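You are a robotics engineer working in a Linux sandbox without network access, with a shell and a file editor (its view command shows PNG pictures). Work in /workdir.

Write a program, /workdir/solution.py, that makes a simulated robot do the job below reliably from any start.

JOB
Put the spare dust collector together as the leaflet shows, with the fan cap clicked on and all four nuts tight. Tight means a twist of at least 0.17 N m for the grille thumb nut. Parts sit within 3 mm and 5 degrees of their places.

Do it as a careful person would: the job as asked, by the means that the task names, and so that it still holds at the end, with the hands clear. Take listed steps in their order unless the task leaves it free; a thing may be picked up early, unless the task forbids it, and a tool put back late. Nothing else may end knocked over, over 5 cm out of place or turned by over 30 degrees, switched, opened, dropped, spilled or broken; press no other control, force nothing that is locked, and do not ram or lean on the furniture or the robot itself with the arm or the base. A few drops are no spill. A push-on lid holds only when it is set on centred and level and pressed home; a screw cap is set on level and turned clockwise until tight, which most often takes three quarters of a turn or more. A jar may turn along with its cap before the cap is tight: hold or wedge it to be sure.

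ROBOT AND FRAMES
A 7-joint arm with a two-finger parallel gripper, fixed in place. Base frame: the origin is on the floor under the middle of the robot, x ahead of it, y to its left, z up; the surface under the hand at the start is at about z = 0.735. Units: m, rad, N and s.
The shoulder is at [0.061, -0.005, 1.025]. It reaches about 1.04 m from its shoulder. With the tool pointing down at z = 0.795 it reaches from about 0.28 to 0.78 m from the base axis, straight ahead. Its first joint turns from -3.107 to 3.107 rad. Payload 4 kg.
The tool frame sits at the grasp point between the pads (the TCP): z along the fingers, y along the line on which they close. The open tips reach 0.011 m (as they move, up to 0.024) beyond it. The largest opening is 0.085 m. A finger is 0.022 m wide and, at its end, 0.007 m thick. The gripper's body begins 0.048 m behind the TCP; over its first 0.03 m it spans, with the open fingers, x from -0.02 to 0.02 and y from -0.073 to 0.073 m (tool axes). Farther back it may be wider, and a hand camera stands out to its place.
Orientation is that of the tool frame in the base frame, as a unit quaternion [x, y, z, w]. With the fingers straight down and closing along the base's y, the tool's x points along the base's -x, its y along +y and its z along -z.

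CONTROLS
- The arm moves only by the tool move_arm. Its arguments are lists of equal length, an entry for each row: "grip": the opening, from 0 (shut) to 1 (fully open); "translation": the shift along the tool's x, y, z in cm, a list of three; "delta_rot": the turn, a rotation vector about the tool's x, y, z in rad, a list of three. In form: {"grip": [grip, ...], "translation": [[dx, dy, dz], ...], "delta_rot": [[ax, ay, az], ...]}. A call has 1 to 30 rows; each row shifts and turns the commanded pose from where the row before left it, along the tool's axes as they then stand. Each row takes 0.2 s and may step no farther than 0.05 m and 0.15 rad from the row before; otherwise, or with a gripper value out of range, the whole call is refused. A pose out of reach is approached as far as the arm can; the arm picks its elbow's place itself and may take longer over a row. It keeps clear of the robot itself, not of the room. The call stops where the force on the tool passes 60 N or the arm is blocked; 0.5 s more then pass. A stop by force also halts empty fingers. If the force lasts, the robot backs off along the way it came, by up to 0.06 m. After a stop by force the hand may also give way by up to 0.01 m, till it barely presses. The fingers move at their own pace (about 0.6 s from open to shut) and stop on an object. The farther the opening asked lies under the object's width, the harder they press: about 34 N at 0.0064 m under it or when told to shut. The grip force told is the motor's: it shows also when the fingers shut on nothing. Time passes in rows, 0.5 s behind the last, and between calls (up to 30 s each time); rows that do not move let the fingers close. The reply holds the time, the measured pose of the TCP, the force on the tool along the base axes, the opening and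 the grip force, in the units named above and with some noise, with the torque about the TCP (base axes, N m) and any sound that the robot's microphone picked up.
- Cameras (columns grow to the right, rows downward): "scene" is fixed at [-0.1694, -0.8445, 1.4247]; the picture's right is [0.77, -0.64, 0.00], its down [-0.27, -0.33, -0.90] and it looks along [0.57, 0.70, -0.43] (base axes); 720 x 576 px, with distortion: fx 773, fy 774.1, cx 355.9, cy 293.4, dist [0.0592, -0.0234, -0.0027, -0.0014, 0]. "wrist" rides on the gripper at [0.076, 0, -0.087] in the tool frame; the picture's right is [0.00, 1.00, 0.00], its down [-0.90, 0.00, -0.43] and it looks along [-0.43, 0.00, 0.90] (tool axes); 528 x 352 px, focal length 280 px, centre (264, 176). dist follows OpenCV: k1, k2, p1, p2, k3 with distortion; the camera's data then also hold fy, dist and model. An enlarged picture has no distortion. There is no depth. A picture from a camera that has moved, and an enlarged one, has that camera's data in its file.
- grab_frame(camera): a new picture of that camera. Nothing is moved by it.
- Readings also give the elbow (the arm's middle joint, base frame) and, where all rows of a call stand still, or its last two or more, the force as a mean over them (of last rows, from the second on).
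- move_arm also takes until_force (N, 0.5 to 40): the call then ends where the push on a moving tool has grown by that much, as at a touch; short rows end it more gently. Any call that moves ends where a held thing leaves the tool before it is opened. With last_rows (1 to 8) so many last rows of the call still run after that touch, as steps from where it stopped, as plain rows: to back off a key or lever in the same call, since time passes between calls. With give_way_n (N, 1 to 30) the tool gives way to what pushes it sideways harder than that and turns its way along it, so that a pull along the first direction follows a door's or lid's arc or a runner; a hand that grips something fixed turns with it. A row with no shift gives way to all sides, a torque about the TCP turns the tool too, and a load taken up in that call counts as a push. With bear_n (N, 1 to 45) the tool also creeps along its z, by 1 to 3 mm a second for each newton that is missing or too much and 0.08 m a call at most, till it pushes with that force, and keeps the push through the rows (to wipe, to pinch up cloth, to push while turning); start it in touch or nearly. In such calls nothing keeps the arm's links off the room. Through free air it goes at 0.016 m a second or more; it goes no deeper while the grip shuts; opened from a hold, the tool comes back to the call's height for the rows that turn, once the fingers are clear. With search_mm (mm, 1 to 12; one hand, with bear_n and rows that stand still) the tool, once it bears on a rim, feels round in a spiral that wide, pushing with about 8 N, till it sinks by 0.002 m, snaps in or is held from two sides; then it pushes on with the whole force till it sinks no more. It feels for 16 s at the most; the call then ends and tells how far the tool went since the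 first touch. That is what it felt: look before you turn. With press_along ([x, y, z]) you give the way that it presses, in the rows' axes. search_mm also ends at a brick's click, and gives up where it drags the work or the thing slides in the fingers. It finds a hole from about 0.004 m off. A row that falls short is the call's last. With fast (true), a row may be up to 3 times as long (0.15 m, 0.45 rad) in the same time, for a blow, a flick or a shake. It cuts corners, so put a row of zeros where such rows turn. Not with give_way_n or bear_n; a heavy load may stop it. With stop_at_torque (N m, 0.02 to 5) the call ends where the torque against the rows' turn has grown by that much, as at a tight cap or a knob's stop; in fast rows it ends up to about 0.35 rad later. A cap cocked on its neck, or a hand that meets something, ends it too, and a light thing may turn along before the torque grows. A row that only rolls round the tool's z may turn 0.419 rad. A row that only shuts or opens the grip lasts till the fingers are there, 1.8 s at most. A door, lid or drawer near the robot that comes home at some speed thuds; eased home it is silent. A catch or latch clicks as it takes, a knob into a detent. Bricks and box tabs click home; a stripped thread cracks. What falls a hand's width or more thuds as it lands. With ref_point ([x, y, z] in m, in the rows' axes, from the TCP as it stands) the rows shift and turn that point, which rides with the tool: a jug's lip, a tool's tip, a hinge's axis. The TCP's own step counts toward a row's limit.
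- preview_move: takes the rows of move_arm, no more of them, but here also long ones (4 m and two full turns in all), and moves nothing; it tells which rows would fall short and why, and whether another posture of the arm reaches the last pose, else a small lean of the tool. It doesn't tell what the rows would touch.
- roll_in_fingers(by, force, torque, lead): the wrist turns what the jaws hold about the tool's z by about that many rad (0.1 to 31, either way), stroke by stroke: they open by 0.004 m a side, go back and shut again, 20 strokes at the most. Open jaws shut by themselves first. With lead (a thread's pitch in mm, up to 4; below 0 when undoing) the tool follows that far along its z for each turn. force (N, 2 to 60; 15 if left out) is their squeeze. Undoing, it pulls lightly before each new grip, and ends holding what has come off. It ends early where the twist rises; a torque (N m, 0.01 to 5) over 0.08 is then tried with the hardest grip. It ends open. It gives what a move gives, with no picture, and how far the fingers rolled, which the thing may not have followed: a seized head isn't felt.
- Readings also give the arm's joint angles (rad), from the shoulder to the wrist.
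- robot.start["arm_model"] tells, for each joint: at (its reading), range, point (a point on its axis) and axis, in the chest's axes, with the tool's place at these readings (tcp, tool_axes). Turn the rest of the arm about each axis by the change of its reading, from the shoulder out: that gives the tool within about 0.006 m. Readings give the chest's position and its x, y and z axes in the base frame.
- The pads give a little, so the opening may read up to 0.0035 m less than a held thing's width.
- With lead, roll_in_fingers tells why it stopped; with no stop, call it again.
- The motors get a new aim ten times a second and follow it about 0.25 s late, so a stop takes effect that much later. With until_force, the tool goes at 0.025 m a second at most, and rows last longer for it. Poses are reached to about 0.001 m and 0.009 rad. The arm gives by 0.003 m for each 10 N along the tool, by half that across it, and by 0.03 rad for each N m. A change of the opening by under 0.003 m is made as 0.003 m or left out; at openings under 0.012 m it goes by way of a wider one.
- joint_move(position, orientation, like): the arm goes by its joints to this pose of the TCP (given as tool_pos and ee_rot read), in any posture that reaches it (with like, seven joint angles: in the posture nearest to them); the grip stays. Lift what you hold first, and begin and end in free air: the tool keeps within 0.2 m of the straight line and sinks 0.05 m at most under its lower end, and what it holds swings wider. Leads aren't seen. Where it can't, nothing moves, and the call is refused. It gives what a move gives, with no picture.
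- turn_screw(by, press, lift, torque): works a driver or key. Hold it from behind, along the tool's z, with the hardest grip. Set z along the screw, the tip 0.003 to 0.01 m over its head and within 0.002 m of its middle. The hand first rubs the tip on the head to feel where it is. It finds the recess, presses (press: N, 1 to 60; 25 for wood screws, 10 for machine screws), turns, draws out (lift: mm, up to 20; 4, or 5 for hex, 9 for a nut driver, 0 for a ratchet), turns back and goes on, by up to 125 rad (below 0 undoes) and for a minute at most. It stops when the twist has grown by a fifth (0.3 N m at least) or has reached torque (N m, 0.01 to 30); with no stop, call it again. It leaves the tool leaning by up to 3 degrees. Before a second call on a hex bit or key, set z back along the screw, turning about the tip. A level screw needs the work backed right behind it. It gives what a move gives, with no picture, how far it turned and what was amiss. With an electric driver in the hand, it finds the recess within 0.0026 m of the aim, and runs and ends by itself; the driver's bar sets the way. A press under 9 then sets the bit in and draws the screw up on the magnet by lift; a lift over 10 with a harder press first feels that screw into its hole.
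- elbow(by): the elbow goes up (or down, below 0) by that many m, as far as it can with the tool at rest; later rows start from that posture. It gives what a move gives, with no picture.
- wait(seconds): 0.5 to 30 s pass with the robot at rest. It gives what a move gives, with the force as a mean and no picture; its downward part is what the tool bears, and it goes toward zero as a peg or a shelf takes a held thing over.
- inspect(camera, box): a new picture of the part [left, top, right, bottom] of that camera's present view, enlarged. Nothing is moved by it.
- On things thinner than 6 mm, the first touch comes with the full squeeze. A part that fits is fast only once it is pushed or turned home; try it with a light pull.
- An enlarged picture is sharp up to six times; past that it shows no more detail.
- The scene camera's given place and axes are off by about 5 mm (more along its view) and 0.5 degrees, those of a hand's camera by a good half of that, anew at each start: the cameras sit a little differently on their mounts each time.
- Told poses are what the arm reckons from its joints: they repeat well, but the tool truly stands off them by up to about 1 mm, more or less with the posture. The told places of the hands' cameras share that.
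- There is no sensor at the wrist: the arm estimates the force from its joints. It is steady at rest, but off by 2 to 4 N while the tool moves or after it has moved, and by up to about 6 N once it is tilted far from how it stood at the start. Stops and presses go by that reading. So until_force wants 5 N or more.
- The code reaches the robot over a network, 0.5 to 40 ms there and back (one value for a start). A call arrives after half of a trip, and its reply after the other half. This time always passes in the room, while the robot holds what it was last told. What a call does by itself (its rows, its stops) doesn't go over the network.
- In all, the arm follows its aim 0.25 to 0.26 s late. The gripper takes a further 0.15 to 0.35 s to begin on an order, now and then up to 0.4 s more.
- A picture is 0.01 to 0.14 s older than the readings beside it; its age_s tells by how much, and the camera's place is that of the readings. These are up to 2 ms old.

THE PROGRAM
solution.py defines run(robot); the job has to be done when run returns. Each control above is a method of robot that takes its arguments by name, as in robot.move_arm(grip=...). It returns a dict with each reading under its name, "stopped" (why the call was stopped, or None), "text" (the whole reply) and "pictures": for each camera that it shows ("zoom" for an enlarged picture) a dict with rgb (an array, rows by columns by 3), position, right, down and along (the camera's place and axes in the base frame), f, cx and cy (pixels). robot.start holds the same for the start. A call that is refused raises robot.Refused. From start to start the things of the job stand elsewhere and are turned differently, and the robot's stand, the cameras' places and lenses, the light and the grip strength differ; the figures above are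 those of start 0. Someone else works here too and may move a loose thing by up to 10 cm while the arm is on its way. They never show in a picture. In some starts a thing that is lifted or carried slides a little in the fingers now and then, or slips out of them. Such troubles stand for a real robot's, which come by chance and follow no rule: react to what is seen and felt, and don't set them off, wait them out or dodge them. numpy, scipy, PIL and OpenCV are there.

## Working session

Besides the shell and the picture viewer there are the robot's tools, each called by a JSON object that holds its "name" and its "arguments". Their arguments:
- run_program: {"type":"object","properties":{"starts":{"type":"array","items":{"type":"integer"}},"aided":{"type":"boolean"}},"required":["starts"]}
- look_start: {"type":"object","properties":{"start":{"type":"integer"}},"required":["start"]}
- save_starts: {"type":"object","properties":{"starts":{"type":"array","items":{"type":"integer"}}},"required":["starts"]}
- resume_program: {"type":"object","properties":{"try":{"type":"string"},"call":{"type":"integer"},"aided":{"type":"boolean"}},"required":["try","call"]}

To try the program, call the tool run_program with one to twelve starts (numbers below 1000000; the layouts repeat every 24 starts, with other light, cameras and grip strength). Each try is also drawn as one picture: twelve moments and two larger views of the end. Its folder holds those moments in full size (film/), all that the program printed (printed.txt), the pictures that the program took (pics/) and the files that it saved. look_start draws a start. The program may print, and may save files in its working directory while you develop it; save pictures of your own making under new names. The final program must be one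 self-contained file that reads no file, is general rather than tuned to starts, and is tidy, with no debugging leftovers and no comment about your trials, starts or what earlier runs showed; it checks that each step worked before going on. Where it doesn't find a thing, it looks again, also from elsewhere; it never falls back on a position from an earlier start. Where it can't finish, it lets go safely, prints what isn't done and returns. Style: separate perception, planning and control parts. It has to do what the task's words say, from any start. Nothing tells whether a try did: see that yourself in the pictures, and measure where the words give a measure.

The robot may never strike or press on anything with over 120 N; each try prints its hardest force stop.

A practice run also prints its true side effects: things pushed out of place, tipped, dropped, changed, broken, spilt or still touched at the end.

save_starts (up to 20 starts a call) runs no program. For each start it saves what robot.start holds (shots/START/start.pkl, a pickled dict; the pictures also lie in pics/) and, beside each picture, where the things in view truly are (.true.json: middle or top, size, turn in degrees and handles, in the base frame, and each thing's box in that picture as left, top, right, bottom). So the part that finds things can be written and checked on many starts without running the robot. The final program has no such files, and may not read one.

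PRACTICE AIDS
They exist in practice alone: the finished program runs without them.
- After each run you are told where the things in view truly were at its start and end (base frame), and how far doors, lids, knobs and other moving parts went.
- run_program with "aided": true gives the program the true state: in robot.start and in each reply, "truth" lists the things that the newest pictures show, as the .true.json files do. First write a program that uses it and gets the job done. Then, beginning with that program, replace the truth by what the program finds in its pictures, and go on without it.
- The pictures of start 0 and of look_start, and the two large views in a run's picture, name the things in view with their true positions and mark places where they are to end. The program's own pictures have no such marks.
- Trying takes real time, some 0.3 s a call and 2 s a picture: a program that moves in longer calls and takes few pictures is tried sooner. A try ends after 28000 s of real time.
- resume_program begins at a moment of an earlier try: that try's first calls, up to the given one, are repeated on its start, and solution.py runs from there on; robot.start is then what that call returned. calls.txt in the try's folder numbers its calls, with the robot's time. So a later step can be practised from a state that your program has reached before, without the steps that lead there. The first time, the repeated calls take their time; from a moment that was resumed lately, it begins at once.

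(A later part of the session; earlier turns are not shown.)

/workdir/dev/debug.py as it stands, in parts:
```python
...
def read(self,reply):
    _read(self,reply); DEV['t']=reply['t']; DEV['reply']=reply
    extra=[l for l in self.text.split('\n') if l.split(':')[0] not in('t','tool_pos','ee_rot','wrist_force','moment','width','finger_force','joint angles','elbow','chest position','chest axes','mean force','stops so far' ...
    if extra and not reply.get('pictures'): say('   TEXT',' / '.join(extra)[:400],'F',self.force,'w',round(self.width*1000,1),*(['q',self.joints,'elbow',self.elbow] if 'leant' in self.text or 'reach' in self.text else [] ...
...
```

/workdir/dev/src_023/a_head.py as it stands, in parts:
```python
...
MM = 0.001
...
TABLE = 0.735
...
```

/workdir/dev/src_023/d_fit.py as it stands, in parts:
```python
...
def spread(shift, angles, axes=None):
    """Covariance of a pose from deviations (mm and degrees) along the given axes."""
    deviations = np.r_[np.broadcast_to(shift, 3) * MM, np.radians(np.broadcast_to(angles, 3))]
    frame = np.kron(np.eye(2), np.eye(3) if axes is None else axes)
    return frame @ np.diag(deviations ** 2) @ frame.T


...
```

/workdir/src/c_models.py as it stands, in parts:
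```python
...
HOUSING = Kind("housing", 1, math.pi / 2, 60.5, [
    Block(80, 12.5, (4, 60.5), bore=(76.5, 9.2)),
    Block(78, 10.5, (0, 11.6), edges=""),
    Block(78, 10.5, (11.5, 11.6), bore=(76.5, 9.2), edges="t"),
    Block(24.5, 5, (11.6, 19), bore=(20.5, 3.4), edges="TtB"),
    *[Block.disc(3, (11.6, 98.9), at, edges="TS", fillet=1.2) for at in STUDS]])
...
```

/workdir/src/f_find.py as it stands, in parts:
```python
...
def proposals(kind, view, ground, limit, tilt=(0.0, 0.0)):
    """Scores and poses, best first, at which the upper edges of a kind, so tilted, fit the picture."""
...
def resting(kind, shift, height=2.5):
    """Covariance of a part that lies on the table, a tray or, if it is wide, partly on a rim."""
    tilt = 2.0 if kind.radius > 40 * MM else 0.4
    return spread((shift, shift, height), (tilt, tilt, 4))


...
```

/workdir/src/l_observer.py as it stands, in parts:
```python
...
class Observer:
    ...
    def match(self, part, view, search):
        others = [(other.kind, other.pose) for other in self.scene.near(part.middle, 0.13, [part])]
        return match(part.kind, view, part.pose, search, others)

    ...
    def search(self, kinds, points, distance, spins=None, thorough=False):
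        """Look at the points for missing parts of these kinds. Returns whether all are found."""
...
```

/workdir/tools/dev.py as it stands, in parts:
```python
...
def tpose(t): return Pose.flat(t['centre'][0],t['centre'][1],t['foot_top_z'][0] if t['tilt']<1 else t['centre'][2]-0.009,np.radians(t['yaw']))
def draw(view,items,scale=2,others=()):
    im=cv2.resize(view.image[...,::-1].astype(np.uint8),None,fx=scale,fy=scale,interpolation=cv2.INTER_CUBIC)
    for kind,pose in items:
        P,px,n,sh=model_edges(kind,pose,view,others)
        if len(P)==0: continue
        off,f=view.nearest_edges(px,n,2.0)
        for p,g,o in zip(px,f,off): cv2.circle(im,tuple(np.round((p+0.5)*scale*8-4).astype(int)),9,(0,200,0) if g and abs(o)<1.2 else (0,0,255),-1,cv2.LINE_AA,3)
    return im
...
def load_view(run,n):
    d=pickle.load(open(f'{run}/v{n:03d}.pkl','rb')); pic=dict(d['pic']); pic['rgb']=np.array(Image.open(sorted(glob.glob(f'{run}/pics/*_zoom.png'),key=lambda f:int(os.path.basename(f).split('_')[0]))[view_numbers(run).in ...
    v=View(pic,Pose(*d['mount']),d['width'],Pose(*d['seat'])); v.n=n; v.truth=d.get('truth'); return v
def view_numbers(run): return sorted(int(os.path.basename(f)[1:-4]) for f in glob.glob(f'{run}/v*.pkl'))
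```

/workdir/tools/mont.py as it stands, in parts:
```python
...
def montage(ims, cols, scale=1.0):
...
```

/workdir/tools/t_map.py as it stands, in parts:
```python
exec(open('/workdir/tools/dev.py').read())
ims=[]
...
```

```bash
cd /workdir; cat src/p_job.py; cat dev/debug.py dev/upset.py tools/dev.py tools/ed.py tools/build.sh tools/log.sh
```

```text
# =============================================================================
# The job
# =============================================================================

TRIES = 8


class Failure(Exception):
    """The job cannot be taken any further."""


class Seat:
    """Where the leaflet puts a part: at a point of its base part (sizes in mm).

    Counted from there, the part is brought to the height `rise`, first meets the assembly at
    `entry` and is let go at `short`.
    """

    def __init__(self, kind, base, at, rise, entry, short=0.0):
        self.kind, self.base, self.at = kind, base, Pose(np.array(at) * MM)
        self.rise, self.entry, self.short = rise * MM, entry * MM, short * MM
        self.part, self.tried, self.done = None, False, False


def leaflet():
    return [Seat(MOTOR, HOUSING, (0, 0, 11.5), 30, 6),
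            Seat(FAN, MOTOR, (0, 0, 20), 40, 23),
            Seat(CAP, MOTOR, (0, 0, 37), 25, 6, 2),
            *[Seat(SLEEVE, HOUSING, (x, y, 11.5), 100, 87.5, 15.5) for x, y in STUDS],
            Seat(FRAME, HOUSING, (0, 0, 61.5), 50, 37.5),
            *[Seat(FILTER, FRAME, (x, 0, 5), 45, 5) for x in (-36, 36)],
            Seat(GRILLE, FRAME, (0, 0, 23), 27, 14.5),
            *[Seat(NUT, GRILLE, (x, y, 3), 24, 11.5, 6.3) for x, y in STUDS],
            Seat(REST, GRILLE, (0, 62, 3), 25, 10.7)]


class Job:
    """Takes the leaflet's steps in their order and tries a step anew after a setback."""

    def __init__(self, robot):
        self.scene = Scene()
        self.arm = Arm(robot, self.scene)
        self.reach, self.start = self.arm.reach, self.arm.pose.p
        self.observer = Observer(self.arm, self.scene)
        self.hand = Hand(self.arm, self.scene, self.observer)
        self.seats = leaflet()
        self.part, self.astray = None, False

    def do(self):
        self.arm.unwind()
        self.attempt(self.find_housing)
        self.attempt(self.find_parts)
        self.attempt(self.bring_housing_near)
        for seat in self.seats:
            self.attempt(self.install, seat)

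    def attempt(self, step, *arguments):
        for left in reversed(range(TRIES)):
            try:
                self.recover()
                step(*arguments)
                self.part, self.astray = None, False
                return
            except Setback as setback:
                if not left:
                    raise Failure(str(setback)) from setback

    def recover(self):
        """After a setback, free the hand and find the assembly and the part that it was working on."""
        part = self.part
        if part is None:
            return
        self.hand.put_back()
        self.hand.rise(max(0.0, TRAVEL_HEIGHT + 30 * MM - self.arm.pose.p[2]))
        if self.astray:
            self.arm.set_opening(50 * MM)
            self.observer.seek_assembly()
            self.astray = False
        if not part.fitted and part in self.scene.parts:
            self.find_again(part)
        self.part = None

    def find_again(self, part):
        """Forget how a loose part lies and look for it anew."""
        self.scene.parts.remove(part)
        self.arm.set_opening(50 * MM)
        if not self.observer.trace(part.kind, part.middle):
            self.observer.survey([part.kind], part.middle)

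    def fitted(self, kind):
        return self.scene.of_kind(kind, True)[0]

    def place_of(self, seat):
        return self.fitted(seat.base).pose @ seat.at

    def find_housing(self):
        self.scene.parts = []
        if not self.observer.survey([HOUSING], self.reach.point(0.15, 0.57, TABLE)):
            raise Failure("the housing was not found")
        housing = self.scene.parts[0]
        self.observer.study(housing)
        housing.fitted = True
        self.observer.find_stand(housing)

    def find_parts(self):
        self.scene.ground = Ground()
        self.observer.survey(KINDS)
        self.scene.ground.known = [self.start, *(part.middle for part in self.scene.parts)]

    def bring_housing_near(self):
        """Slide the housing toward the base if a nut could not be turned where it stands."""
        housing = self.fitted(HOUSING)
        if studs_in_reach(self.reach, housing.pose):
            return
        self.part, self.astray = housing, True
        places = nearer_places(self.scene, self.reach, housing)[:3]
        moves = level_moves(HOUSING, rough=True)
        transfers = (plan_transfer(self.scene, self.reach, housing, moves, [place], 0.0) for place in places)
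        transfer = next(filter(None, transfers), None)
        if transfer is None:
            raise Failure("the housing cannot be brought within reach")
        self.hand.take(housing, transfer.grasp)
        self.arm.follow([self.hand.tool_for(transfer.place)], 4 * MM, 0.03, until_force=20)
        self.hand.sync(self.arm.pose)
        housing.pose = Pose.flat(*housing.pose.p[:2], TABLE, housing.pose.yaw)
        self.hand.let_go()
        self.observer.seek_assembly()
        if not studs_in_reach(self.reach, housing.pose):
            raise Setback("the housing is still too far off")

    def choose(self, seat):
        """The loose part to take for a seat and how, after righting it or bringing it nearer if need be."""
        kind, moves = seat.kind, level_moves(seat.kind)
        for _ in range(8):
            if not self.scene.of_kind(kind, False) and not self.observer.survey([kind]):
                raise Failure(f"no {kind.name} was found")
            parts = self.scene.of_kind(kind, False)
            fallen = [part for part in parts if part.fallen]
            if fallen and self.fetch(fallen):
                continue
            places, rise = kind.alike(self.place_of(seat).raised(seat.short), 12), seat.rise - seat.short
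            plans = [(part, plan_transfer(self.scene, self.reach, part, moves, places, rise))
                     for part in parts if not part.fallen]
            plans = [plan for plan in plans if plan[1] is not None]
            if plans:
                return min(plans, key=lambda plan: plan[1].cost)
            if not self.fetch(parts):
                break
        raise Failure(f"the {kind.name} cannot be taken")

    def fetch(self, parts):
        """Set one of the parts down on a free spot, as upright as can be. Returns whether one was in reach."""
        for part in parts:
            if not free_spots(self.scene, self.reach, part):
                self.observer.map_ground(survey_points(self.scene, self.reach, (0.42, 0.6), 1.0, 0.22))
            places = [Pose.flat(*spot, k * math.pi / 6)
                      for spot in free_spots(self.scene, self.reach, part) for k in range(12)]
            moves = righting_moves(part) if part.fallen else level_moves(part.kind, rough=True)
            transfer = plan_transfer(self.scene, self.reach, part, moves, places, 60 * MM)
            if transfer is not None:
                break
        else:
            return False
        self.part, fallen = part, part.fallen
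        self.hand.take(part, transfer.grasp)
        self.hand.lift()
        self.hand.carry(transfer.place.raised(30 * MM))
        self.hand.check_held()
        self.hand.move(transfer.place.raised(15 * MM))
        self.hand.lower(transfer.place, [0.0, 4 * MM])
        self.hand.let_go(2 * part.kind.radius if part.fallen else 0.0)
        if fallen:
            self.find_again(part)
        else:
            part.pose = Pose.flat(*part.pose.p[:2], TABLE + 2 * MM, part.pose.yaw)
        self.part = None
        return True

    def measure_seat(self, seat):
        """Measure the assembly from over a seat, looking past a wide part on both sides."""
        base, part = self.fitted(seat.base), self.hand.held
        if part is None or part.kind.radius < 80 * MM:
            return self.observer.follow_assembly(base)
        seen, middle = False, part.pose
        for side in (-1, 1):
            self.hand.move(middle.shifted(side * 55 * MM * self.arm.aim.R[:, 1] * (1, 1, 0)))
            seen |= self.observer.follow_assembly(base, not seen)
        return seen

    def install(self, seat):
        """One step of the leaflet, taken up where an earlier try left off."""
        there = [part for part in self.scene.of_kind(seat.kind, False) if self.lies_in(seat, part.pose)]
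        self.check_fitted(seat, seat.part or (there[0] if there else self.fit(seat)))
        if seat.kind is CAP:
            self.click(seat)
        elif seat.kind is NUT:
            self.screw(seat)
        seat.done = True

    def fit(self, seat):
        """Take a loose part and set it into its seat. Returns the part."""
        part, transfer = self.choose(seat)
        self.part, doubted = part, seat.tried
        turned = self.place_of(seat).raised(seat.short).inverse() @ transfer.place

        def place(height):
            return self.place_of(seat).raised(height) @ turned

        self.hand.take(part, transfer.grasp)
        self.hand.lift()
        clear = max(seat.rise, TABLE + 111 * MM - place(0).p[2])
        self.hand.carry(place(clear))
        self.hand.check_held()
        self.astray = seat.tried = True
        if not self.measure_seat(seat) and not doubted:
            raise Setback(f"the seat of the {seat.kind.name} does not show")
        self.hand.move(place(clear))
        if clear > seat.rise + 5 * MM:
            self.hand.move(place(seat.rise))
            self.measure_seat(seat)
        self.insert(seat, place)
        self.hand.let_go()
        return part

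    def insert(self, seat, place):
        """Lower the held part into its seat; where it catches, feel for the way in or look again."""
        for _ in range(3):
            self.hand.move(place(seat.entry + 7 * MM))
            left = self.hand.lower(place(seat.short), [seat.entry - seat.short, 0.0])
            if left > 1.7 * MM and self.hand.holds():
                left = self.hand.lower(place(seat.short), [left])
            if left > 1.7 * MM and self.hand.holds():
                left = self.hand.feel_for(place(seat.short))
            if left < 2.5 * MM and self.hand.holds():
                return
            self.hand.move(self.hand.held.pose.raised(seat.rise - seat.short - left))
            self.hand.check_held()
            self.measure_seat(seat)
            self.hand.move(place(seat.rise))
        raise Setback(f"the {seat.kind.name} does not go into its seat")

    def seated(self, seat, pose):
        """The pose of a part in the seat, as it is before any pressing or screwing, nearest to this one."""
        place = self.place_of(seat).raised(seat.short if seat.kind in (CAP, NUT) else 0.0)
        if seat.kind in (FAN, CAP, SLEEVE, NUT):
            return place @ Pose(R=yawed(pose.yaw - place.yaw))
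        return min(seat.kind.alike(place), key=lambda other: abs(wrap(other.yaw - pose.yaw)))

    def lies_in(self, seat, pose):
        change = change_between(seat.kind, self.seated(seat, pose), pose)
        lowest = -4 * MM - (seat.short if seat.kind is NUT else 0.0)
        return norm(change[:2]) < 2.5 * MM and lowest < change[2] < 2.5 * MM and norm(change[3:]) < 0.05

    def check_fitted(self, seat, part):
        """Look whether the part that was let go lies in its seat."""
        self.part, self.astray = part, True
        part.fitted, seat.part = False, None
        for again in (False, True):
            if again and self.observer.look_at(part.middle, 0.18 + part.kind.radius):
                self.measure_seat(seat)
            part.pose = self.seated(seat, part.pose)
            part.covariance = spread((0.7, 0.7, 2.5), (0.7, 0.7, 2))
            found, view = self.observer.sight(part, part.covariance)
            if found.support > 0.5 and self.lies_in(seat, found.pose):
                part.covariance = spread(0.5, 0.4)
                part.fuse(found, view)
                # Later seats count from the part's axes, so these have to be the housing's.
                part.pose = min(part.kind.alike(part.pose), key=lambda pose: abs(wrap(pose.yaw - self.place_of(seat).yaw)))
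                part.fitted, seat.part = True, part
                return
        raise Setback(f"the {seat.kind.name} does not lie in its seat")

    def click(self, seat):
        """Press the cap home, unless it has clicked as it was set on."""
        if not self.arm.snapped:
            self.hand.press(seat.part.pose((0, 0, CAP.height)))
        if not self.arm.snapped:
            raise Setback("the fan cap did not click")
        seat.part.pose = self.place_of(seat)

    def screw(self, seat):
        """Run a nut down its stud and tighten it."""
        nut = seat.part
        for strokes in (8, 2, 3, 7):
            self.hand.straddle(self.place_of(seat).p)
            if not self.measure_seat(seat):
                raise Setback("the grille does not show")
            self.hand.run_down(self.place_of(seat).p, strokes)
            self.measure_seat(seat)
            nut.pose = self.place_of(seat).raised(2 * MM)
            found, _ = self.observer.sight(nut, spread((0.4, 0.4, 3), (0.4, 0.4, 10)))
            down = found.support > 0.5 and found.pose.p[2] - self.place_of(seat).p[2] < 1.5 * MM
            tight = down and self.hand.tighten(self.place_of(seat).p)
            self.hand.rise(25 * MM)
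            if tight:
                nut.pose = self.place_of(seat)
                return
        raise Setback("a nut does not get tight")

    def withdraw(self):
        """Put down whatever is held and take the hand clear of the work."""
        try:
            self.hand.put_back()
            self.arm.set_opening(max(self.arm.opening, 36 * MM))
            bearing = np.clip(self.reach.bearing(self.arm.pose.p), -0.3, 0.5)
            self.arm.travel(self.reach.upright(self.reach.point(bearing, 0.45, TABLE + 0.25), 0.0))
        except Setback as setback:
            print(f"The hand could not be cleared: {setback}.")


def run(robot):
    job = Job(robot)
    try:
        job.do()
    except Failure as failure:
        print(f"Stopped because {failure}.")
    job.withdraw()
    left = [seat.kind.name for seat in job.seats if not seat.done]
    print(f"Not done: {', '.join(left)}." if left else "The dust collector is assembled.")


# ---- dev only ----
import pickle, time, functools
np.set_printoptions(suppress=True, linewidth=200, precision=2)
TK={'dust collector housing':HOUSING,'fan motor':MOTOR,'fan wheel':FAN,'fan cap':CAP,'wrist rest':REST,'pleated filter':FILTER,'grille thumb nut':NUT,'spacer sleeve':SLEEVE,'filter frame':FRAME,'slotted grille':GRILLE}
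def tpose(t): return Pose.flat(t['centre'][0],t['centre'][1],t['foot_top_z'][0] if t['tilt']<1 else t['centre'][2]-0.009,np.radians(t['yaw']))
DEV={'n':0,'pic':0,'truth':None,'t':0}
def fmt(p): return f'[{p.p[0]*1000:.1f} {p.p[1]*1000:.1f} {(p.p[2]-TABLE)*1000:.1f} y{math.degrees(p.yaw):.1f} t{math.degrees(p.tilt):.1f}]'
LOG=open('log.txt','w'); T0=time.time()
def say(*a): print(f'#{DEV["n"]} t{DEV["t"]:.0f} r{time.time()-T0:.0f}',*a,file=LOG,flush=True)
_read=Arm.read
def read(self,reply):
    _read(self,reply); DEV['t']=reply['t']; DEV['reply']=reply
    extra=[l for l in self.text.split('\n') if l.split(':')[0] not in('t','tool_pos','ee_rot','wrist_force','moment','width','finger_force','joint angles','elbow','chest position','chest axes','mean force','stops so far',"joints allow a turn about the tool's z of")]
    if extra and not reply.get('pictures'): say('   TEXT',' / '.join(extra)[:400],'F',self.force,'w',round(self.width*1000,1),*(['q',self.joints,'elbow',self.elbow] if 'leant' in self.text or 'reach' in self.text else []))
Arm.read=read
_picture=Arm.picture
def picture(self,*a,**k):
    v=_picture(self,*a,**k); DEV['pic']+=1; v.n=DEV['n']
    pickle.dump(dict(pic={k:x for k,x in DEV['last']['pictures']['zoom'].items() if k!='rgb'},mount=(self.mount.p,self.mount.R),seat=(self.seat.p,self.seat.R),width=self.width,truth=DEV['last'].get('truth')),open(f'v{v.n:03d}.pkl','wb'))
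    return v
Arm.picture=picture
_omatch=Observer.match
def omatch(self,part,view,search):
    f=_omatch(self,part,view,search)
    c=change_between(part.kind,part.pose,f.pose)
    say(f'  match v{view.n} {part.kind.name}: sup {f.support:.2f} share {f.share:.2f} d',c[:3]*1000,np.degrees(c[3:]),'surprise %.1f'%(part.surprise(f,view) if f.covariance is not None else -1),fmt(f.pose))
    im=np.ascontiguousarray(view.image[...,::-1].astype(np.uint8))
    others=[(o.kind,o.pose) for o in self.scene.near(part.middle,0.13,[part])]
    P,px,n,sh=model_edges(part.kind,f.pose,view,others)
    if len(P):
        off,g=view.nearest_edges(px,n,3.0)
        for p,gg,o in zip(px,g,off): cv2.circle(im,tuple(np.round(p*8).astype(int)),7,(0,200,0) if gg and abs(o)<1.8 else (0,0,255),-1,cv2.LINE_AA,3)
    cv2.putText(im,f'{view.n} {part.kind.name} {f.support:.2f}',(4,14),0,0.5,(255,0,255),1,cv2.LINE_AA)
    cv2.imwrite(f'm{view.n:03d}_{part.kind.name.split()[-1]}.jpg',im)
    pickle.dump(dict(kind=part.kind.name,guess=(part.pose.p,part.pose.R),search=search,found=(f.pose.p,f.pose.R),others=[(k.name,p.p,p.R) for k,p in others]),open(f'm{view.n:03d}_{part.kind.name.split()[-1]}.pkl','wb'))
    return f
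Observer.match=omatch
def traced(cls,name,show=None):
    fn=getattr(cls,name)
    @functools.wraps(fn)
    def w(self,*a,**k):
        try: r=fn(self,*a,**k)
        except Setback as e:
            say(f'{name} SETBACK',e); raise
        say(name,show(self,r,*a,**k) if show else '')
        return r
    setattr(cls,name,w)
traced(Hand,'take',lambda s,r,part,g:f'{part.kind.name} from tilt {math.degrees(part.pose.tilt):.0f} pitch {math.degrees(g.pitch):.0f} skew {math.degrees(g.skew):.0f} at {g.grip.at*1000} w {s.arm.width*1000:.1f} ff {DEV["reply"]["finger_force"]} in-hand offset {(g.square@s.anchor.inverse()@part.pose).p*1000} {np.degrees(turn_of((g.square@s.anchor.inverse()@part.pose).R))} q {s.arm.joints}')
def truth_near(kind,p):
    c=[t for t in DEV['truth'] or [] if TK.get(t['name']) is kind]
    if not c: return ''
    t=min(c,key=lambda t:norm(np.array(t['centre'])-p)); return f"TRUE {np.array(t['centre'])*1000-(0,0,735)} foot {t['foot_top_z'][0]*1000-735:.0f} yaw {t['yaw']} tilt {t['tilt']}"
traced(Job,'install',lambda s,r,seat:f'DONE {seat.kind.name} {fmt(seat.part.pose)} '+truth_near(seat.kind,seat.part.middle))
traced(Job,'screw',lambda s,r,seat:f'DONE {fmt(s.fitted(HOUSING).pose)} '+truth_near(NUT,seat.part.middle)+' '+truth_near(HOUSING,seat.part.middle))
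traced(Job,'fetch',lambda s,r,parts:f'{r}')
traced(Job,'find_housing',lambda s,r:f'{fmt(s.fitted(HOUSING).pose)} mount {s.arm.mount.p*1000} stand {s.scene.stand and (s.scene.stand.place.p,s.scene.stand.half,np.degrees(s.scene.stand.place.tilt))}')
traced(Job,'find_parts',lambda s,r:(pickle.dump(dict(parts=[(p.kind.name,p.pose.p,p.pose.R) for p in s.scene.parts],ground=s.scene.ground.map,stand=s.scene.stand and (s.scene.stand.place.p,s.scene.stand.place.R,s.scene.stand.half)),open('scene.pkl','wb')),' '.join(f'{p.kind.name[-4:]}{fmt(p.pose)}' for p in s.scene.parts))[1])
traced(Job,'bring_housing_near',lambda s,r:fmt(s.fitted(HOUSING).pose))
traced(Observer,'seek_assembly'); traced(Observer,'confirm',lambda s,r,p:f'{r} {p.kind.name} {fmt(p.pose)} '+truth_near(p.kind,p.middle)); traced(Hand,'put_back'); traced(Arm,'unwind',lambda s,r:f'{s.joints}')
traced(Hand,'press',lambda s,r,p:f'{s.arm.snapped}'); traced(Job,'click'); traced(Hand,'feel_for',lambda s,r,p:f'left {r*1000:.1f}'); traced(Hand,'tighten',lambda s,r,p:f'{r}'); traced(Hand,'run_down',lambda s,r,*a:f'q {s.arm.joints}')
traced(Hand,'roll',lambda s,r,a,*b:f'{a:.1f} F {s.arm.force} Mz {DEV["reply"]["moment"][2]:.2f} sw {s.reach.swivel(s.arm.pose,s.arm.elbow)[0]:.2f} w {s.arm.width*1000:.1f} ff {DEV["reply"]["finger_force"]}')
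traced(Observer,'trace',lambda s,r,kind,p:f'{r} {kind.name} near {p*1000} '+(fmt(s.scene.parts[-1].pose)+f' mid {s.scene.parts[-1].middle*1000-(0,0,735)}' if r else '')+' '+truth_near(kind,s.scene.parts[-1].middle if r else p))
_locate=locate
def locate(kind,views,others):
    pickle.dump(dict(kind=kind.name,views=[v.n for v in views],others=[(k.name,p.p,p.R) for k,p in others],truth=DEV['truth']),open(f'loc{views[0].n:03d}.pkl','wb'))
    return _locate(kind,views,others)
_order=Arm.order
def order(self,name,**k):
    q=self.joints; p=self.pose; t=DEV['t']; sw=self.reach.swivel(self.pose,self.elbow); _order(self,name,**k)
    if name=='elbow': say('elbow',k,'swivel %.2f -> %.2f'%(sw[0],self.reach.swivel(self.pose,self.elbow)[0]),q[:3],self.joints[:3],'moved %.1f'%(norm(self.pose.p-p.p)*1000),'dt %.1f'%(DEV['t']-t))
Arm.order=order
_run=run
def run(robot):
    try: _run(robot)
    except Exception:
        import traceback; say('CRASH',traceback.format_exc()); print('CRASH')
traced(Hand,'lower',lambda s,r,place,*a,**k:f'left {r*1000:.1f} F {s.arm.force} lateral {(s.held.pose.p-place.p)[:2]*1000}')

class Spy:
    def __init__(self,robot):
        self._r=robot; self.start=dict(robot.start); self.Refused=robot.Refused
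        if 'wrist' not in self.start.get('pictures',{}): self.start['pictures']={'wrist':dict(rgb=np.zeros((352,528,3)),f=279.5,cx=264.,cy=176.)}
    def __getattr__(self,name):
        fn=getattr(self._r,name)
        def w(**k):
            DEV['n']+=1; r=fn(**k); DEV['last']=r
            if r.get('pictures') and 'truth' in r: DEV['truth']=r['truth']
            return r
        return w
_init=Arm.__init__
Arm.__init__=lambda self,robot,scene:_init(self,Spy(robot),scene)

# ---- dev harness: lay parts down wrongly on purpose ----
def upsetting_moves(part,total,sideways):
    kind=part.kind; grip=GRIPS[kind][0]; moves=[]
    for pitch in np.radians([0] if sideways else [62,55,48,40,-38,-28]):
        for direction in np.r_[grip.across,grip.across+math.pi][::1 if len(grip.across)<7 else 2]:
            grasp=Grasp(kind,grip,direction,pitch); along=grasp.square.R[:,2]
            axis=grasp.square.R[:,0] if sideways else -unit(np.cross(along,-UP))
            lean=total-abs(pitch)
            if lean>1.45: continue
            pose=Pose(R=turn_between(turn(lean*axis)@along,-UP))
            low=min(pose(kind.skin)[:,2].min(),footprints(pose@grasp.square,grip.width+8*MM)[:,2].min()-3*MM,(pose@grasp.square)(BODY_SKIN)[:,2].min()-14*MM)
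            drop=pose(kind.skin)[:,2].min()-low
            moves.append((60*drop+0.5*(pitch**2+lean**2),grasp,pose.shifted(-np.r_[pose(kind.middle)[:2],low])))
    return moves
def upset(job,part,total,sideways=False):
    for again in (0,1):
        tilt=part.pose; part.pose=part.pose@Pose(R=turn([0.5,0,0])); spots=free_spots(job.scene,job.reach,part); part.pose=tilt
        places=[Pose.flat(*spot,k*math.pi/6) for spot in spots for k in range(12)]
        T=plan_transfer(job.scene,job.reach,part,upsetting_moves(part,total,sideways),places,60*MM)
        if T: break
        if again or not job.fetch([part]): say('UPSET impossible',part.kind.name,len(spots)); return False
    job.part=part; h=job.hand
    h.take(part,T.grasp); h.lift(); h.carry(T.place.raised(30*MM))
    with contextlib.suppress(Setback): h.check_held()
    h.move(T.place.raised(15*MM)); h.lower(T.place,[0.0]); h.let_go(2*part.kind.radius)
    say('UPSET',part.kind.name,'%.0f'%math.degrees(total),sideways,fmt(T.place)); job.part=None
    return True
def harness(job):
    rng=np.random.default_rng(int(abs(job.arm.joints.sum())*1e6))
    job.arm.unwind(); job.attempt(job.find_housing); job.attempt(job.find_parts)
    kinds=[CAP,NUT,SLEEVE,FILTER,REST,FAN,MOTOR]; rng.shuffle(kinds)
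    for kind in kinds:
        parts=sorted(job.scene.of_kind(kind,False),key=lambda p:job.reach.radius(p.middle))
        if not parts: continue
        part=parts[0]
        total,side={CAP:[(2.2,0),(1.57,0)],NUT:[(2.2,0),(1.57,0)],SLEEVE:[(1.57,0)],FILTER:[(2.2,0),(1.4,1)],REST:[(2.2,0),(1.3,1)],FAN:[(2.2,0)],MOTOR:[(1.57,0),(2.2,0)]}[kind][rng.integers(2)%(1 if kind in(SLEEVE,FAN) else 2)]
        try:
            if upset(job,part,total,side): after(job,part)
        except Setback as e:
            say('HARNESS setback',kind.name,e)
            with contextlib.suppress(Setback): job.recover()
def after(job,part):
    kind=part.kind; job.scene.parts.remove(part); job.arm.set_opening(50*MM)
    job.observer.look_at(part.middle,0.42,(1.57,-1.57)); v=job.arm.picture()
    c=[t for t in DEV['truth'] if TK.get(t['name']) is kind]
    c=[t for t in c if all(norm(np.array(t['centre'])-o.middle)>0.012 for o in job.scene.parts if o.kind is kind)]
    if not c: say('LOST',kind.name); return
    t=min(c,key=lambda t:norm(np.array(t['centre'])-part.middle)); centre=np.array(t['centre'])
    say('LANDED v%d'%v.n,kind.name,'moved %.0f'%(norm((centre-part.middle)[:2])*1000),truth_near(kind,centre))
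    if not job.observer.trace(kind,centre+rng0.normal(size=3)*0.02): job.scene.parts.append(Part(kind,Pose.flat(*centre[:2],TABLE),spread(5,5)))
    if job.observer.look_at(centre,0.17+kind.radius,look=unit(0.5*yawed(job.reach.bearing(centre))[:,0]-UP)):
        v=job.arm.picture([centre],max(kind.radius,kind.height/2)+5*MM); say('CLOSE v%d'%v.n,kind.name,'tilt',t['tilt'])
rng0=np.random.default_rng(1)
Job.do=harness
import sys,pickle,json,os,glob,time
sys.path.insert(0,'/workdir/tools')
from mont import montage
for f in sorted(glob.glob('/workdir/src/[a-y]_*.py')): exec(compile(open(f).read(),f,'exec'))
np.set_printoptions(suppress=True,linewidth=200,precision=2)
TK={'dust collector housing':HOUSING,'fan motor':MOTOR,'fan wheel':FAN,'fan cap':CAP,'wrist rest':REST,'pleated filter':FILTER,'grille thumb nut':NUT,'spacer sleeve':SLEEVE,'filter frame':FRAME,'slotted grille':GRILLE}
def tpose(t): return Pose.flat(t['centre'][0],t['centre'][1],t['foot_top_z'][0] if t['tilt']<1 else t['centre'][2]-0.009,np.radians(t['yaw']))
def draw(view,items,scale=2,others=()):
    im=cv2.resize(view.image[...,::-1].astype(np.uint8),None,fx=scale,fy=scale,interpolation=cv2.INTER_CUBIC)
    for kind,pose in items:
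        P,px,n,sh=model_edges(kind,pose,view,others)
        if len(P)==0: continue
        off,f=view.nearest_edges(px,n,2.0)
        for p,g,o in zip(px,f,off): cv2.circle(im,tuple(np.round((p+0.5)*scale*8-4).astype(int)),9,(0,200,0) if g and abs(o)<1.2 else (0,0,255),-1,cv2.LINE_AA,3)
    return im
from PIL import Image
def load_view(run,n):
    d=pickle.load(open(f'{run}/v{n:03d}.pkl','rb')); pic=dict(d['pic']); pic['rgb']=np.array(Image.open(sorted(glob.glob(f'{run}/pics/*_zoom.png'),key=lambda f:int(os.path.basename(f).split('_')[0]))[view_numbers(run).index(n)]).convert('RGB'))
    v=View(pic,Pose(*d['mount']),d['width'],Pose(*d['seat'])); v.n=n; v.truth=d.get('truth'); return v
def view_numbers(run): return sorted(int(os.path.basename(f)[1:-4]) for f in glob.glob(f'{run}/v*.pkl'))
def sub(path, old, new, count=1):
    s=open(path).read()
    assert old in s, (path, old[:70])
    open(path,'w').write(s.replace(old,new,count))
def between(path, start, end, new):
    s=open(path).read(); a=s.index(start); b=s.index(end,a) if end else len(s)
    open(path,'w').write(s[:a]+new+s[b:])
#!/bin/bash
# usage: build.sh [extra dev file]
cd /workdir; cat src/[a-y]_*.py "$@" > solution.py; python3 -m py_compile solution.py && wc -l solution.py
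#!/bin/bash
# usage: log.sh run from to
sed -n "${2:-1},${3:-9999}p" /workdir/runs/$1/log.txt | sed 's/the force on the tool changed by as much as was asked; the commanded pose now lies on the row.s line, as far along as the tool got/FORCE/; s/ r[0-9]* / /; s/  */ /g; s/\[ /[/g; s/ \]/]/g' | cut -c1-${4:-190}
```

```bash
cd /workdir; cat tools/mont.py; grep -h "CLOSE\|LANDED" runs/024_start*/log.txt | wc -l; for r in 106 97 101 102 104 105 110; do grep "CLOSE\|LANDED" runs/024_start$r/log.txt | sed "s/^#[0-9]* t[0-9]* r[0-9]*/$r/" | cut -c1-130; done
cat > tools/t_close.py <<'E'
exec(open('/workdir/tools/dev.py').read())
import re
ims=[]
for r in (106,97,101,102,104,105,110):
    for l in open(f'runs/024_start{r}/log.txt'):
        m=re.search(r'CLOSE v(\d+) (.*) tilt (\S+)',l)
        if m and float(m[3])>20:
            v=load_view(f'runs/024_start{r}',int(m[1])); im=np.ascontiguousarray(v.image[...,::-1].astype(np.uint8))
            im=cv2.resize(im,(396,264),interpolation=cv2.INTER_AREA)
            cv2.putText(im,f'{r} v{m[1]} {m[2]} {m[3]}',(4,14),0,0.45,(255,0,255),1,cv2.LINE_AA); ims.append((m[2],im))
ims=[i for _,i in sorted(ims,key=lambda x:x[0])]
while len(ims)%4: ims.append(ims[0]*0)
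cv2.imwrite('view/close.png',np.vstack([np.hstack(ims[k:k+4]) for k in range(0,len(ims),4)]))
E
python3 tools/t_close.py
```

```text
import sys, cv2, numpy as np
def montage(ims, cols, scale=1.0):
    h=max(i.shape[0] for i in ims); w=max(i.shape[1] for i in ims)
    rows=(len(ims)+cols-1)//cols
    M=np.zeros((rows*h,cols*w,3),np.uint8)
    for k,i in enumerate(ims):
        if i.ndim==2: i=cv2.cvtColor(i,cv2.COLOR_GRAY2BGR)
        M[(k//cols)*h:(k//cols)*h+i.shape[0],(k%cols)*w:(k%cols)*w+i.shape[1]]=i
    if scale!=1: M=cv2.resize(M,None,fx=scale,fy=scale,interpolation=cv2.INTER_AREA if scale<1 else cv2.INTER_CUBIC)
    return M
if __name__=='__main__':
    out=sys.argv[1]; cols=int(sys.argv[2]); sc=float(sys.argv[3])
    cv2.imwrite(out,montage([cv2.imread(p) for p in sys.argv[4:]],cols,sc))
72
106 LANDED v65 spacer sleeve moved 1 TRUE [ 439. -260.    8.] foot -3 yaw -30.0 tilt 90
106 CLOSE v73 spacer sleeve tilt 90
106 LANDED v91 motor moved 5 TRUE [413. 485.  20.] foot 0 yaw 150.0 tilt 90
106 CLOSE v99 motor tilt 90
106 LANDED v121 filter moved 17 TRUE [411. 248.   8.] foot 0 yaw 155.0 tilt 0
106 CLOSE v129 filter tilt 0
106 LANDED v151 fan wheel moved 63 TRUE [358. -76.   8.] foot 0 yaw 176.0 tilt 0
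106 CLOSE v159 fan wheel tilt 0
106 LANDED v178 thumb nut moved 4 TRUE [ 477. -318.   13.] foot -5 yaw -49.0 tilt 90
106 CLOSE v186 thumb nut tilt 90
97 LANDED v69 fan cap moved 16 TRUE [349. 478.  10.] foot -2 yaw 58.0 tilt 90
97 CLOSE v77 fan cap tilt 90
97 LANDED v98 spacer sleeve moved 4 TRUE [ 414. -129.    8.] foot -3 yaw 150.0 tilt 90
97 CLOSE v106 spacer sleeve tilt 90
97 LANDED v125 fan wheel moved 55 TRUE [404. 168.   8.] foot 0 yaw -71.0 tilt 0
97 CLOSE v133 fan wheel tilt 0
97 LANDED v153 motor moved 1 TRUE [554. 376.  24.] foot 4 yaw 131.0 tilt 90
97 CLOSE v161 motor tilt 90
97 LANDED v195 wrist rest moved 49 TRUE [ 387. -213.   12.] foot 0 yaw -79.0 tilt 180
97 CLOSE v203 wrist rest tilt 180
97 LANDED v232 filter moved 20 TRUE [382. 302.   8.] foot 0 yaw 113.0 tilt 0
97 CLOSE v240 filter tilt 0
101 LANDED v79 fan wheel moved 61 TRUE [495. 162.   8.] foot 0 yaw 110.0 tilt 0
101 CLOSE v87 fan wheel tilt 0
101 LANDED v107 filter moved 9 TRUE [433.   6.   8.] foot 0 yaw -86.0 tilt 0
101 CLOSE v115 filter tilt 0
101 LANDED v135 spacer sleeve moved 3 TRUE [ 420. -177.    8.] foot -2 yaw 150.0 tilt 90
101 CLOSE v143 spacer sleeve tilt 90
101 LANDED v177 motor moved 0 TRUE [349. 503.  20.] foot 0 yaw 60.0 tilt 90
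101 CLOSE v185 motor tilt 90
101 LANDED v218 wrist rest moved 33 TRUE [297. 324.  15.] foot 0 yaw -124.0 tilt 90
101 CLOSE v226 wrist rest tilt 90
102 LANDED v140 spacer sleeve moved 2 TRUE [ 408. -236.    8.] foot -3 yaw 150.0 tilt 90
102 CLOSE v148 spacer sleeve tilt 90
102 LANDED v192 wrist rest moved 9 TRUE [332. 436.  12.] foot 0 yaw -71.0 tilt 0
102 CLOSE v201 wrist rest tilt 0
102 LANDED v221 fan cap moved 13 TRUE [537. 341.   9.] foot 4 yaw -152.0 tilt 180
102 CLOSE v229 fan cap tilt 180
102 LANDED v251 fan wheel moved 10 TRUE [411. 161.   8.] foot 0 yaw 142.0 tilt 0
102 CLOSE v259 fan wheel tilt 0
102 LANDED v277 filter moved 11 TRUE [ 377. -143.    8.] foot 0 yaw -64.0 tilt 0
102 CLOSE v285 filter tilt 0
104 LANDED v66 wrist rest moved 74 TRUE [256. 366.  12.] foot 0 yaw 151.0 tilt 180
104 CLOSE v74 wrist rest tilt 180
104 LANDED v97 motor moved 44 TRUE [ 383. -273.   20.] foot 0 yaw -79.0 tilt 90
104 CLOSE v105 motor tilt 90
104 LANDED v126 fan wheel moved 51 TRUE [378. 306.   8.] foot 0 yaw 109.0 tilt 0
104 CLOSE v134 fan wheel tilt 0
104 LANDED v185 spacer sleeve moved 1 TRUE [ 305. -481.    8.] foot -3 yaw 120.0 tilt 90
104 CLOSE v193 spacer sleeve tilt 90
105 LANDED v89 wrist rest moved 22 TRUE [ 383. -441.   12.] foot 0 yaw 116.0 tilt 0
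105 CLOSE v97 wrist rest tilt 0
105 LANDED v133 fan cap moved 72 TRUE [311. 432.   5.] foot 0 yaw 50.0 tilt 0
105 CLOSE v141 fan cap tilt 0
105 LANDED v161 motor moved 1 TRUE [ 473. -348.   20.] foot 0 yaw 60.0 tilt 90
105 CLOSE v169 motor tilt 90
105 LANDED v210 spacer sleeve moved 2 TRUE [ 492. -211.    8.] foot 0 yaw 150.0 tilt 90
105 CLOSE v218 spacer sleeve tilt 90
105 LANDED v240 fan wheel moved 23 TRUE [439.  42.   8.] foot 0 yaw -101.0 tilt 0
105 CLOSE v248 fan wheel tilt 0
110 LANDED v66 spacer sleeve moved 2 TRUE [330. 468.   8.] foot -1 yaw 60.0 tilt 90
110 CLOSE v74 spacer sleeve tilt 90
110 LANDED v94 filter moved 61 TRUE [ 411. -241.   20.] foot 0 yaw -170.0 tilt 90
110 CLOSE v102 filter tilt 90
110 LANDED v140 wrist rest moved 53 TRUE [313. 335.  12.] foot 0 yaw 152.0 tilt 180
110 CLOSE v148 wrist rest tilt 180
110 LANDED v168 fan cap moved 62 TRUE [469. 205.   5.] foot 0 yaw -43.0 tilt 180
110 CLOSE v176 fan cap tilt 180
110 LANDED v217 motor moved 0 TRUE [394. 255.  20.] foot 0 yaw -60.0 tilt 90
110 CLOSE v225 motor tilt 90
110 LANDED v246 fan wheel moved 3 TRUE [393. 143.   8.] foot 0 yaw -142.0 tilt 0
110 CLOSE v254 fan wheel tilt 0
```

View /workdir/view/close.png

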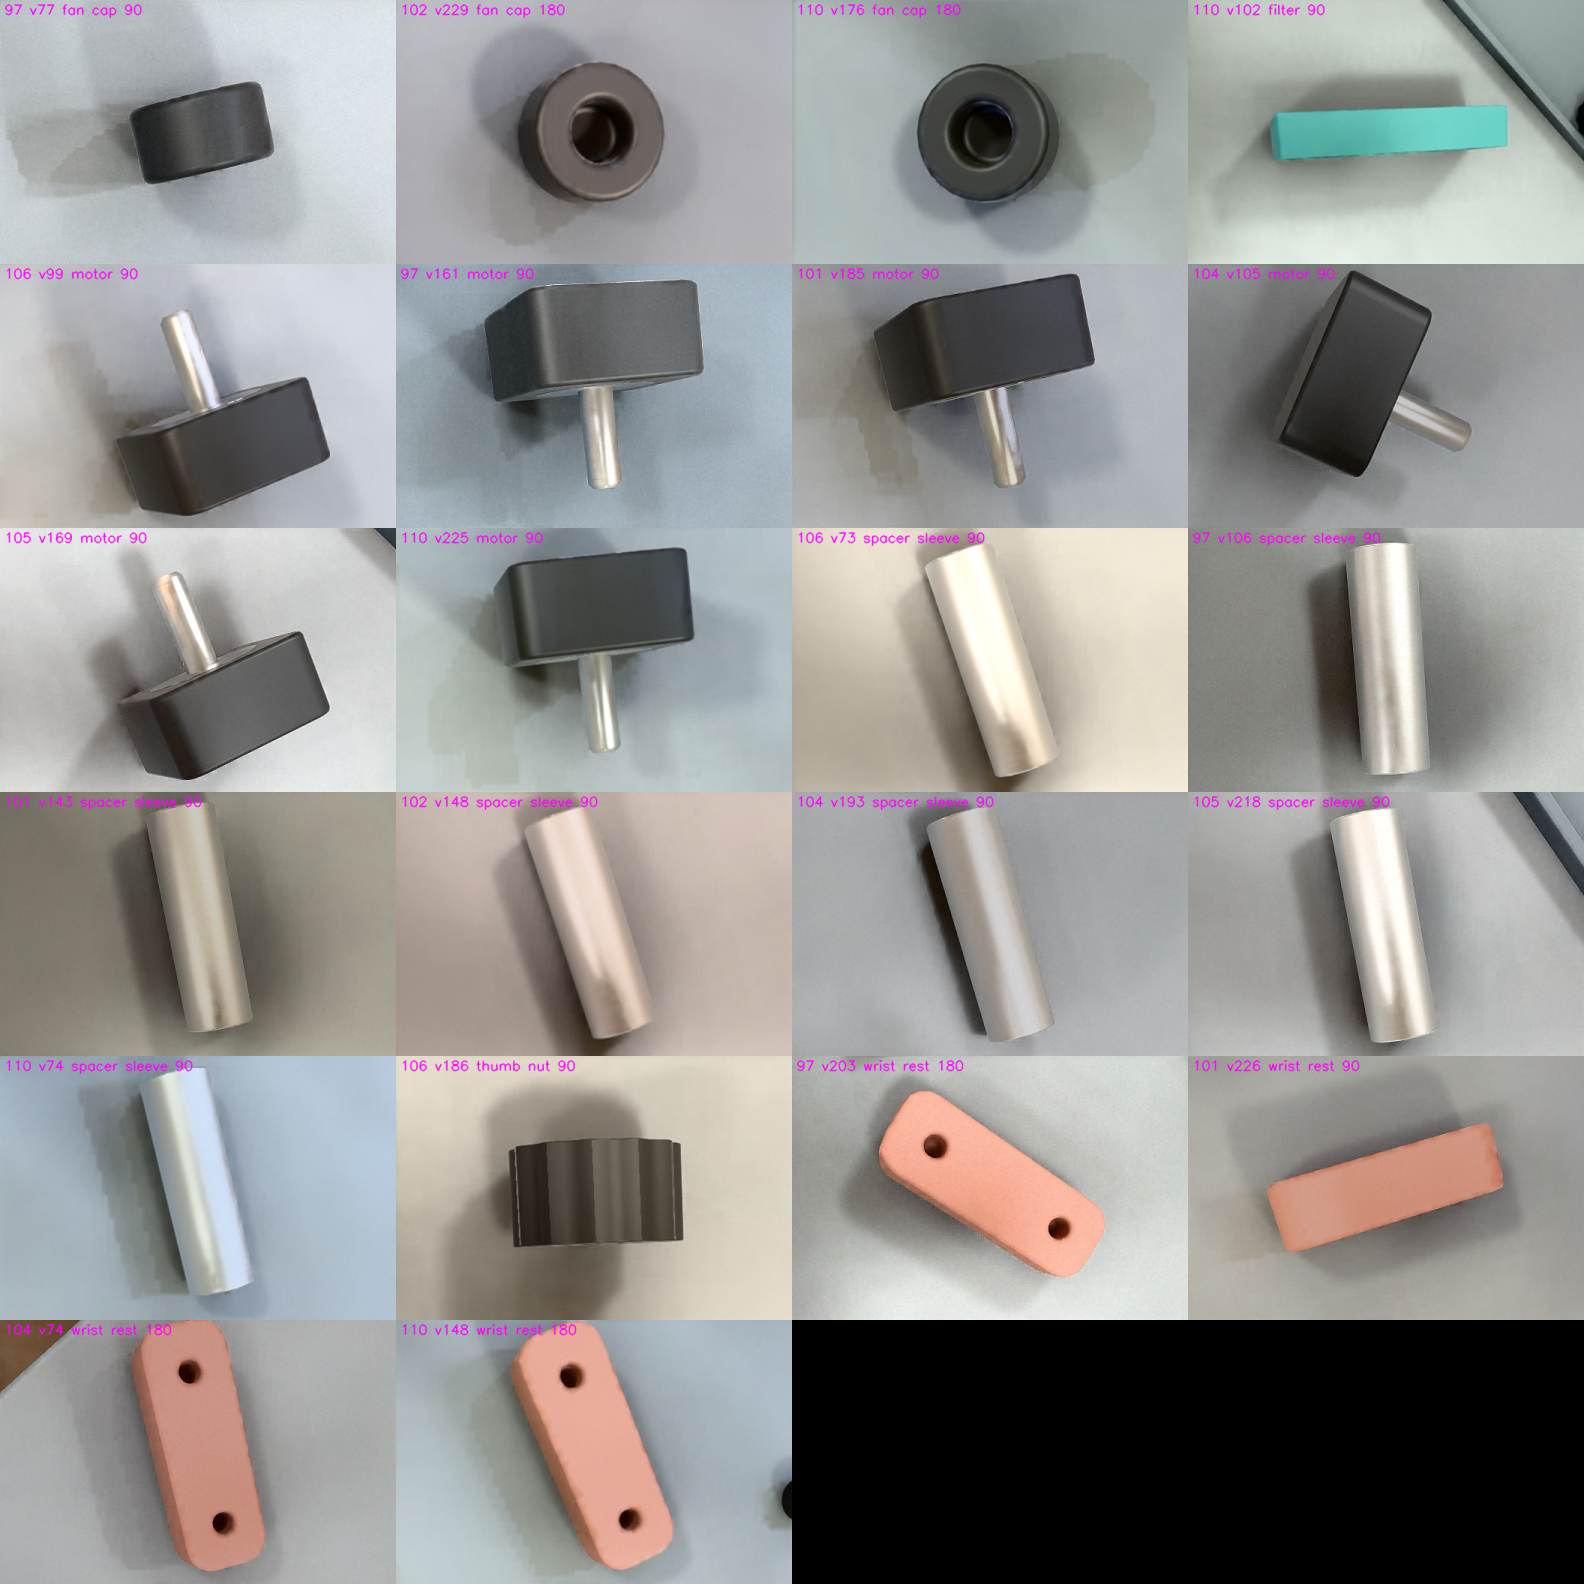

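```bash
cd /workdir; for r in runs/023_start*; do grep -n -A7 "left the tool" $r/log.txt | grep "left the tool\|trace\|confirm" | sed "s/^[0-9]*.//; s/ r[0-9]* / /; s/  */ /g" | sed "s|^|${r#runs/023_start} |" | cut -c1-210; done | head -60; echo; cat runs/024_start96/log.txt | cut -c1-200 | head -30; ls runs/024_start96/pics | wc -l
```

```text
103 #76 t124 TEXT heard: thud / stopped in row 6: the held thing left the tool; the commanded pose is now the measured one F [ 0.5 0.5 -0.3] w 17.6
103 #84 t132 trace True fan wheel near [658.28 312.27 873.5 ] [657.3 372.0 4.9 y15.8 t0.3] mid [657.24 371.98 13.41] TRUE [657. 370. 12.] foot 4 yaw -87.0 tilt 0
103 #178 t254 TEXT stopped in row 1: the held thing left the tool; the commanded pose is now the measured one F [ 0.1 -0.4 0.1] w 6.7
103 #185 t260 trace True spacer sleeve near [ 690.5 -158.09 783. ] [689.4 -160.6 3.8 y-3.5 t0.4] mid [ 689.21 -160.64 28.74] TRUE [ 690. -162. 29.] foot 4 yaw 167.0 tilt 0
106 #407 t602 TEXT heard: thud / stopped in row 7: the held thing left the tool; the commanded pose is now the measured one F [-0.2 -1.4 1.6] w 10.5
106 #415 t610 trace True fan cap near [488.07 237.92 869.44] [499.4 278.2 5.1 y-68.6 t18.4] mid [497.86 278.18 9.81] TRUE [498. 278. 5.] foot 0 yaw -83.0 tilt 0
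107 #83 t128 TEXT stopped in row 6: the held thing left the tool; the commanded pose is now the measured one F [-0.4 0.5 1.7] w 18.0
107 #91 t135 trace False fan wheel near [653.17 352.78 873.74] TRUE [649. 441. 12.] foot 4 yaw 68.0 tilt 180
107 #95 t147 confirm True fan wheel [649.9 439.2 6.3 y17.2 t1.3] TRUE [649. 441. 12.] foot 4 yaw 68.0 tilt 180
98 #251 t359 TEXT heard: thud / stopped in row 22: the held thing left the tool; the commanded pose is now the measured one F [-1.6 0.5 0. ] w 0.0
98 #259 t365 trace True filter frame near [ 568.29 116.21 1061.03] [375.0 202.0 0.3 y72.0 t0.3] mid [375.03 201.96 11.8 ] TRUE [376. 202. 11.] foot 0 yaw -108.0 tilt 0
98 #266 t393 TEXT stopped in row 3: the held thing left the tool; the commanded pose is now the measured one F [-1.2 0.6 -0.2] w 0.0
98 #275 t404 trace True filter frame near [375.34 201.97 766.25] [375.6 202.0 0.4 y71.9 t0.1] mid [375.59 201.97 11.91] TRUE [376. 202. 11.] foot 0 yaw -108.0 tilt 0
98 #697 t1242 TEXT stopped in row 3: the held thing left the tool; the commanded pose is now the measured one F [-0.7 1.9 -2.1] w 21.7
98 #706 t1250 trace True wrist rest near [763.62 381.43 773.72] [760.9 381.7 5.5 y82.5 t3.3] mid [761.03 382.42 17.47] TRUE [762. 382. 16.] foot 4 yaw -97.0 tilt 0
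99 #210 t298 TEXT stopped in row 4: the held thing left the tool; the commanded pose is now the measured one F [ 1.1 0.4 -1.5] w 0.0
99 #218 t305 trace True filter frame near [342.1 552.69 875.63] [342.7 553.1 0.1 y29.9 t0.1] mid [342.71 553.11 11.58] TRUE [342. 554. 11.] foot 0 yaw 30.0 tilt 0
99 #297 t433 TEXT heard: thud / stopped in row 9: the held thing left the tool; the commanded pose is now the measured one F [ 0. -0.8 -2.1] w 37.2
99 #305 t440 trace True filter near [515.72 301.72 873.32] [386.7 303.3 1.3 y93.9 t0.7] mid [386.63 303.18 9.72] TRUE [387. 303. 8.] foot 0 yaw 94.0 tilt 180
99 #744 t1323 TEXT heard: thud / stopped in row 8: the held thing left the tool; the commanded pose is now the measured one F [ 1.3 1.5 -3.1] w 22.0
99 #752 t1332 trace True wrist rest near [605.67 313.54 875.34] [659.7 343.8 7.4 y87.2 t3.9] mid [659.93 344.55 19.35] TRUE [660. 346. 19.] foot 4 yaw -93.0 tilt 4

#1 t4 r2 unwind [-0.21  0.46  0.03  1.23 -0.02  1.45 -1.49]
#3 t12 r7 elbow {'by': 0.02343572797066043} swivel 0.62 -> 0.60 [-0.32  0.79 -0.74] [-0.32  0.79 -0.72] moved 0.4 dt 1.7
#6 t15 r8 elbow {'by': 0.02318391519445187} swivel 0.55 -> 0.23 [-0.41  0.68 -0.76] [-0.22  0.6  -0.32] moved 0.5 dt 1.7
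#76 t134 r95 elbow {'by': 0.02} swivel 0.59 -> 0.30 [-0.07  1.06  0.71] [-0.15  1.03  0.4 ] moved 0.5 dt 1.5
#108 t202 r141 put_back 
102
```

```bash
cd /workdir; cat > tools/t_96.py <<'E'
exec(open('/workdir/tools/dev.py').read())
run='runs/024_start96'; ims=[]
for n in view_numbers(run)[:8]:
    v=load_view(run,n)
    if n==view_numbers(run)[0]: print([(t['name'],t['centre'],t['yaw']) for t in v.truth if 'housing' in t['name']], v.floor)
    ps=proposals(HOUSING,v,TABLE+2*MM,3)
    ms=[match(HOUSING,v,p,resting(HOUSING,2,2.5)) for s,p in ps]
    print(n,round(v.floor,1),[(round(float(s),2),np.round(p.p[:2],3).tolist(),round(m.support,2),round(m.share,2)) for (s,p),m in zip(ps,ms)])
    t=[t for t in v.truth if 'housing' in t['name']]
    m=match(HOUSING,v,tpose(t[0]),spread(2,1)) if t else None
    if m: print('   true',round(m.support,2),round(m.share,2))
    ims.append(draw(v,[(HOUSING,m.pose)] if m else [],1))
cv2.imwrite('view/a.png',montage(ims,3))
E
python3 tools/t_96.py
```

```text
[('dust collector housing', [0.65, 0.175, 0.784], -173.0)] 1.6
4 1.6 [(0.37, [0.575, -0.018], 0.29, np.float64(0.7))]
   true 0.26 0.65
7 1.6 [(0.36, [0.57, -0.017], 0.29, np.float64(0.69)), (0.34, [0.644, 0.176], 0.37, np.float64(0.69)), (0.34, [0.672, -0.022], 0.26, np.float64(0.61))]
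   true 0.35 0.71
9 1.6 [(0.35, [0.57, -0.048], 0.19, np.float64(0.99)), (0.34, [0.718, -0.197], 0.21, np.float64(0.67)), (0.33, [0.563, -0.202], 0.16, np.float64(0.65))]
   true 0.0 0.0
11 1.6 []
   true 0.13 0.62
13 1.6 []
   true 0.23 0.48
15 1.6 [(0.35, [0.895, 0.136], 0.17, np.float64(0.53)), (0.34, [0.738, -0.184], 0.23, np.float64(0.31)), (0.34, [0.878, 0.051], 0.15, np.float64(0.97))]
   true 0.48 0.09
17 1.6 [(0.35, [0.693, 0.435], 0.34, np.float64(0.45))]
   true 0.22 0.39
19 1.7 [(0.39, [1.054, -0.224], 0.24, np.float64(0.71)), (0.35, [0.733, -0.204], 0.18, np.float64(0.89)), (0.35, [1.057, -0.151], 0.29, np.float64(0.7))]
   true 0.0 0.0
```

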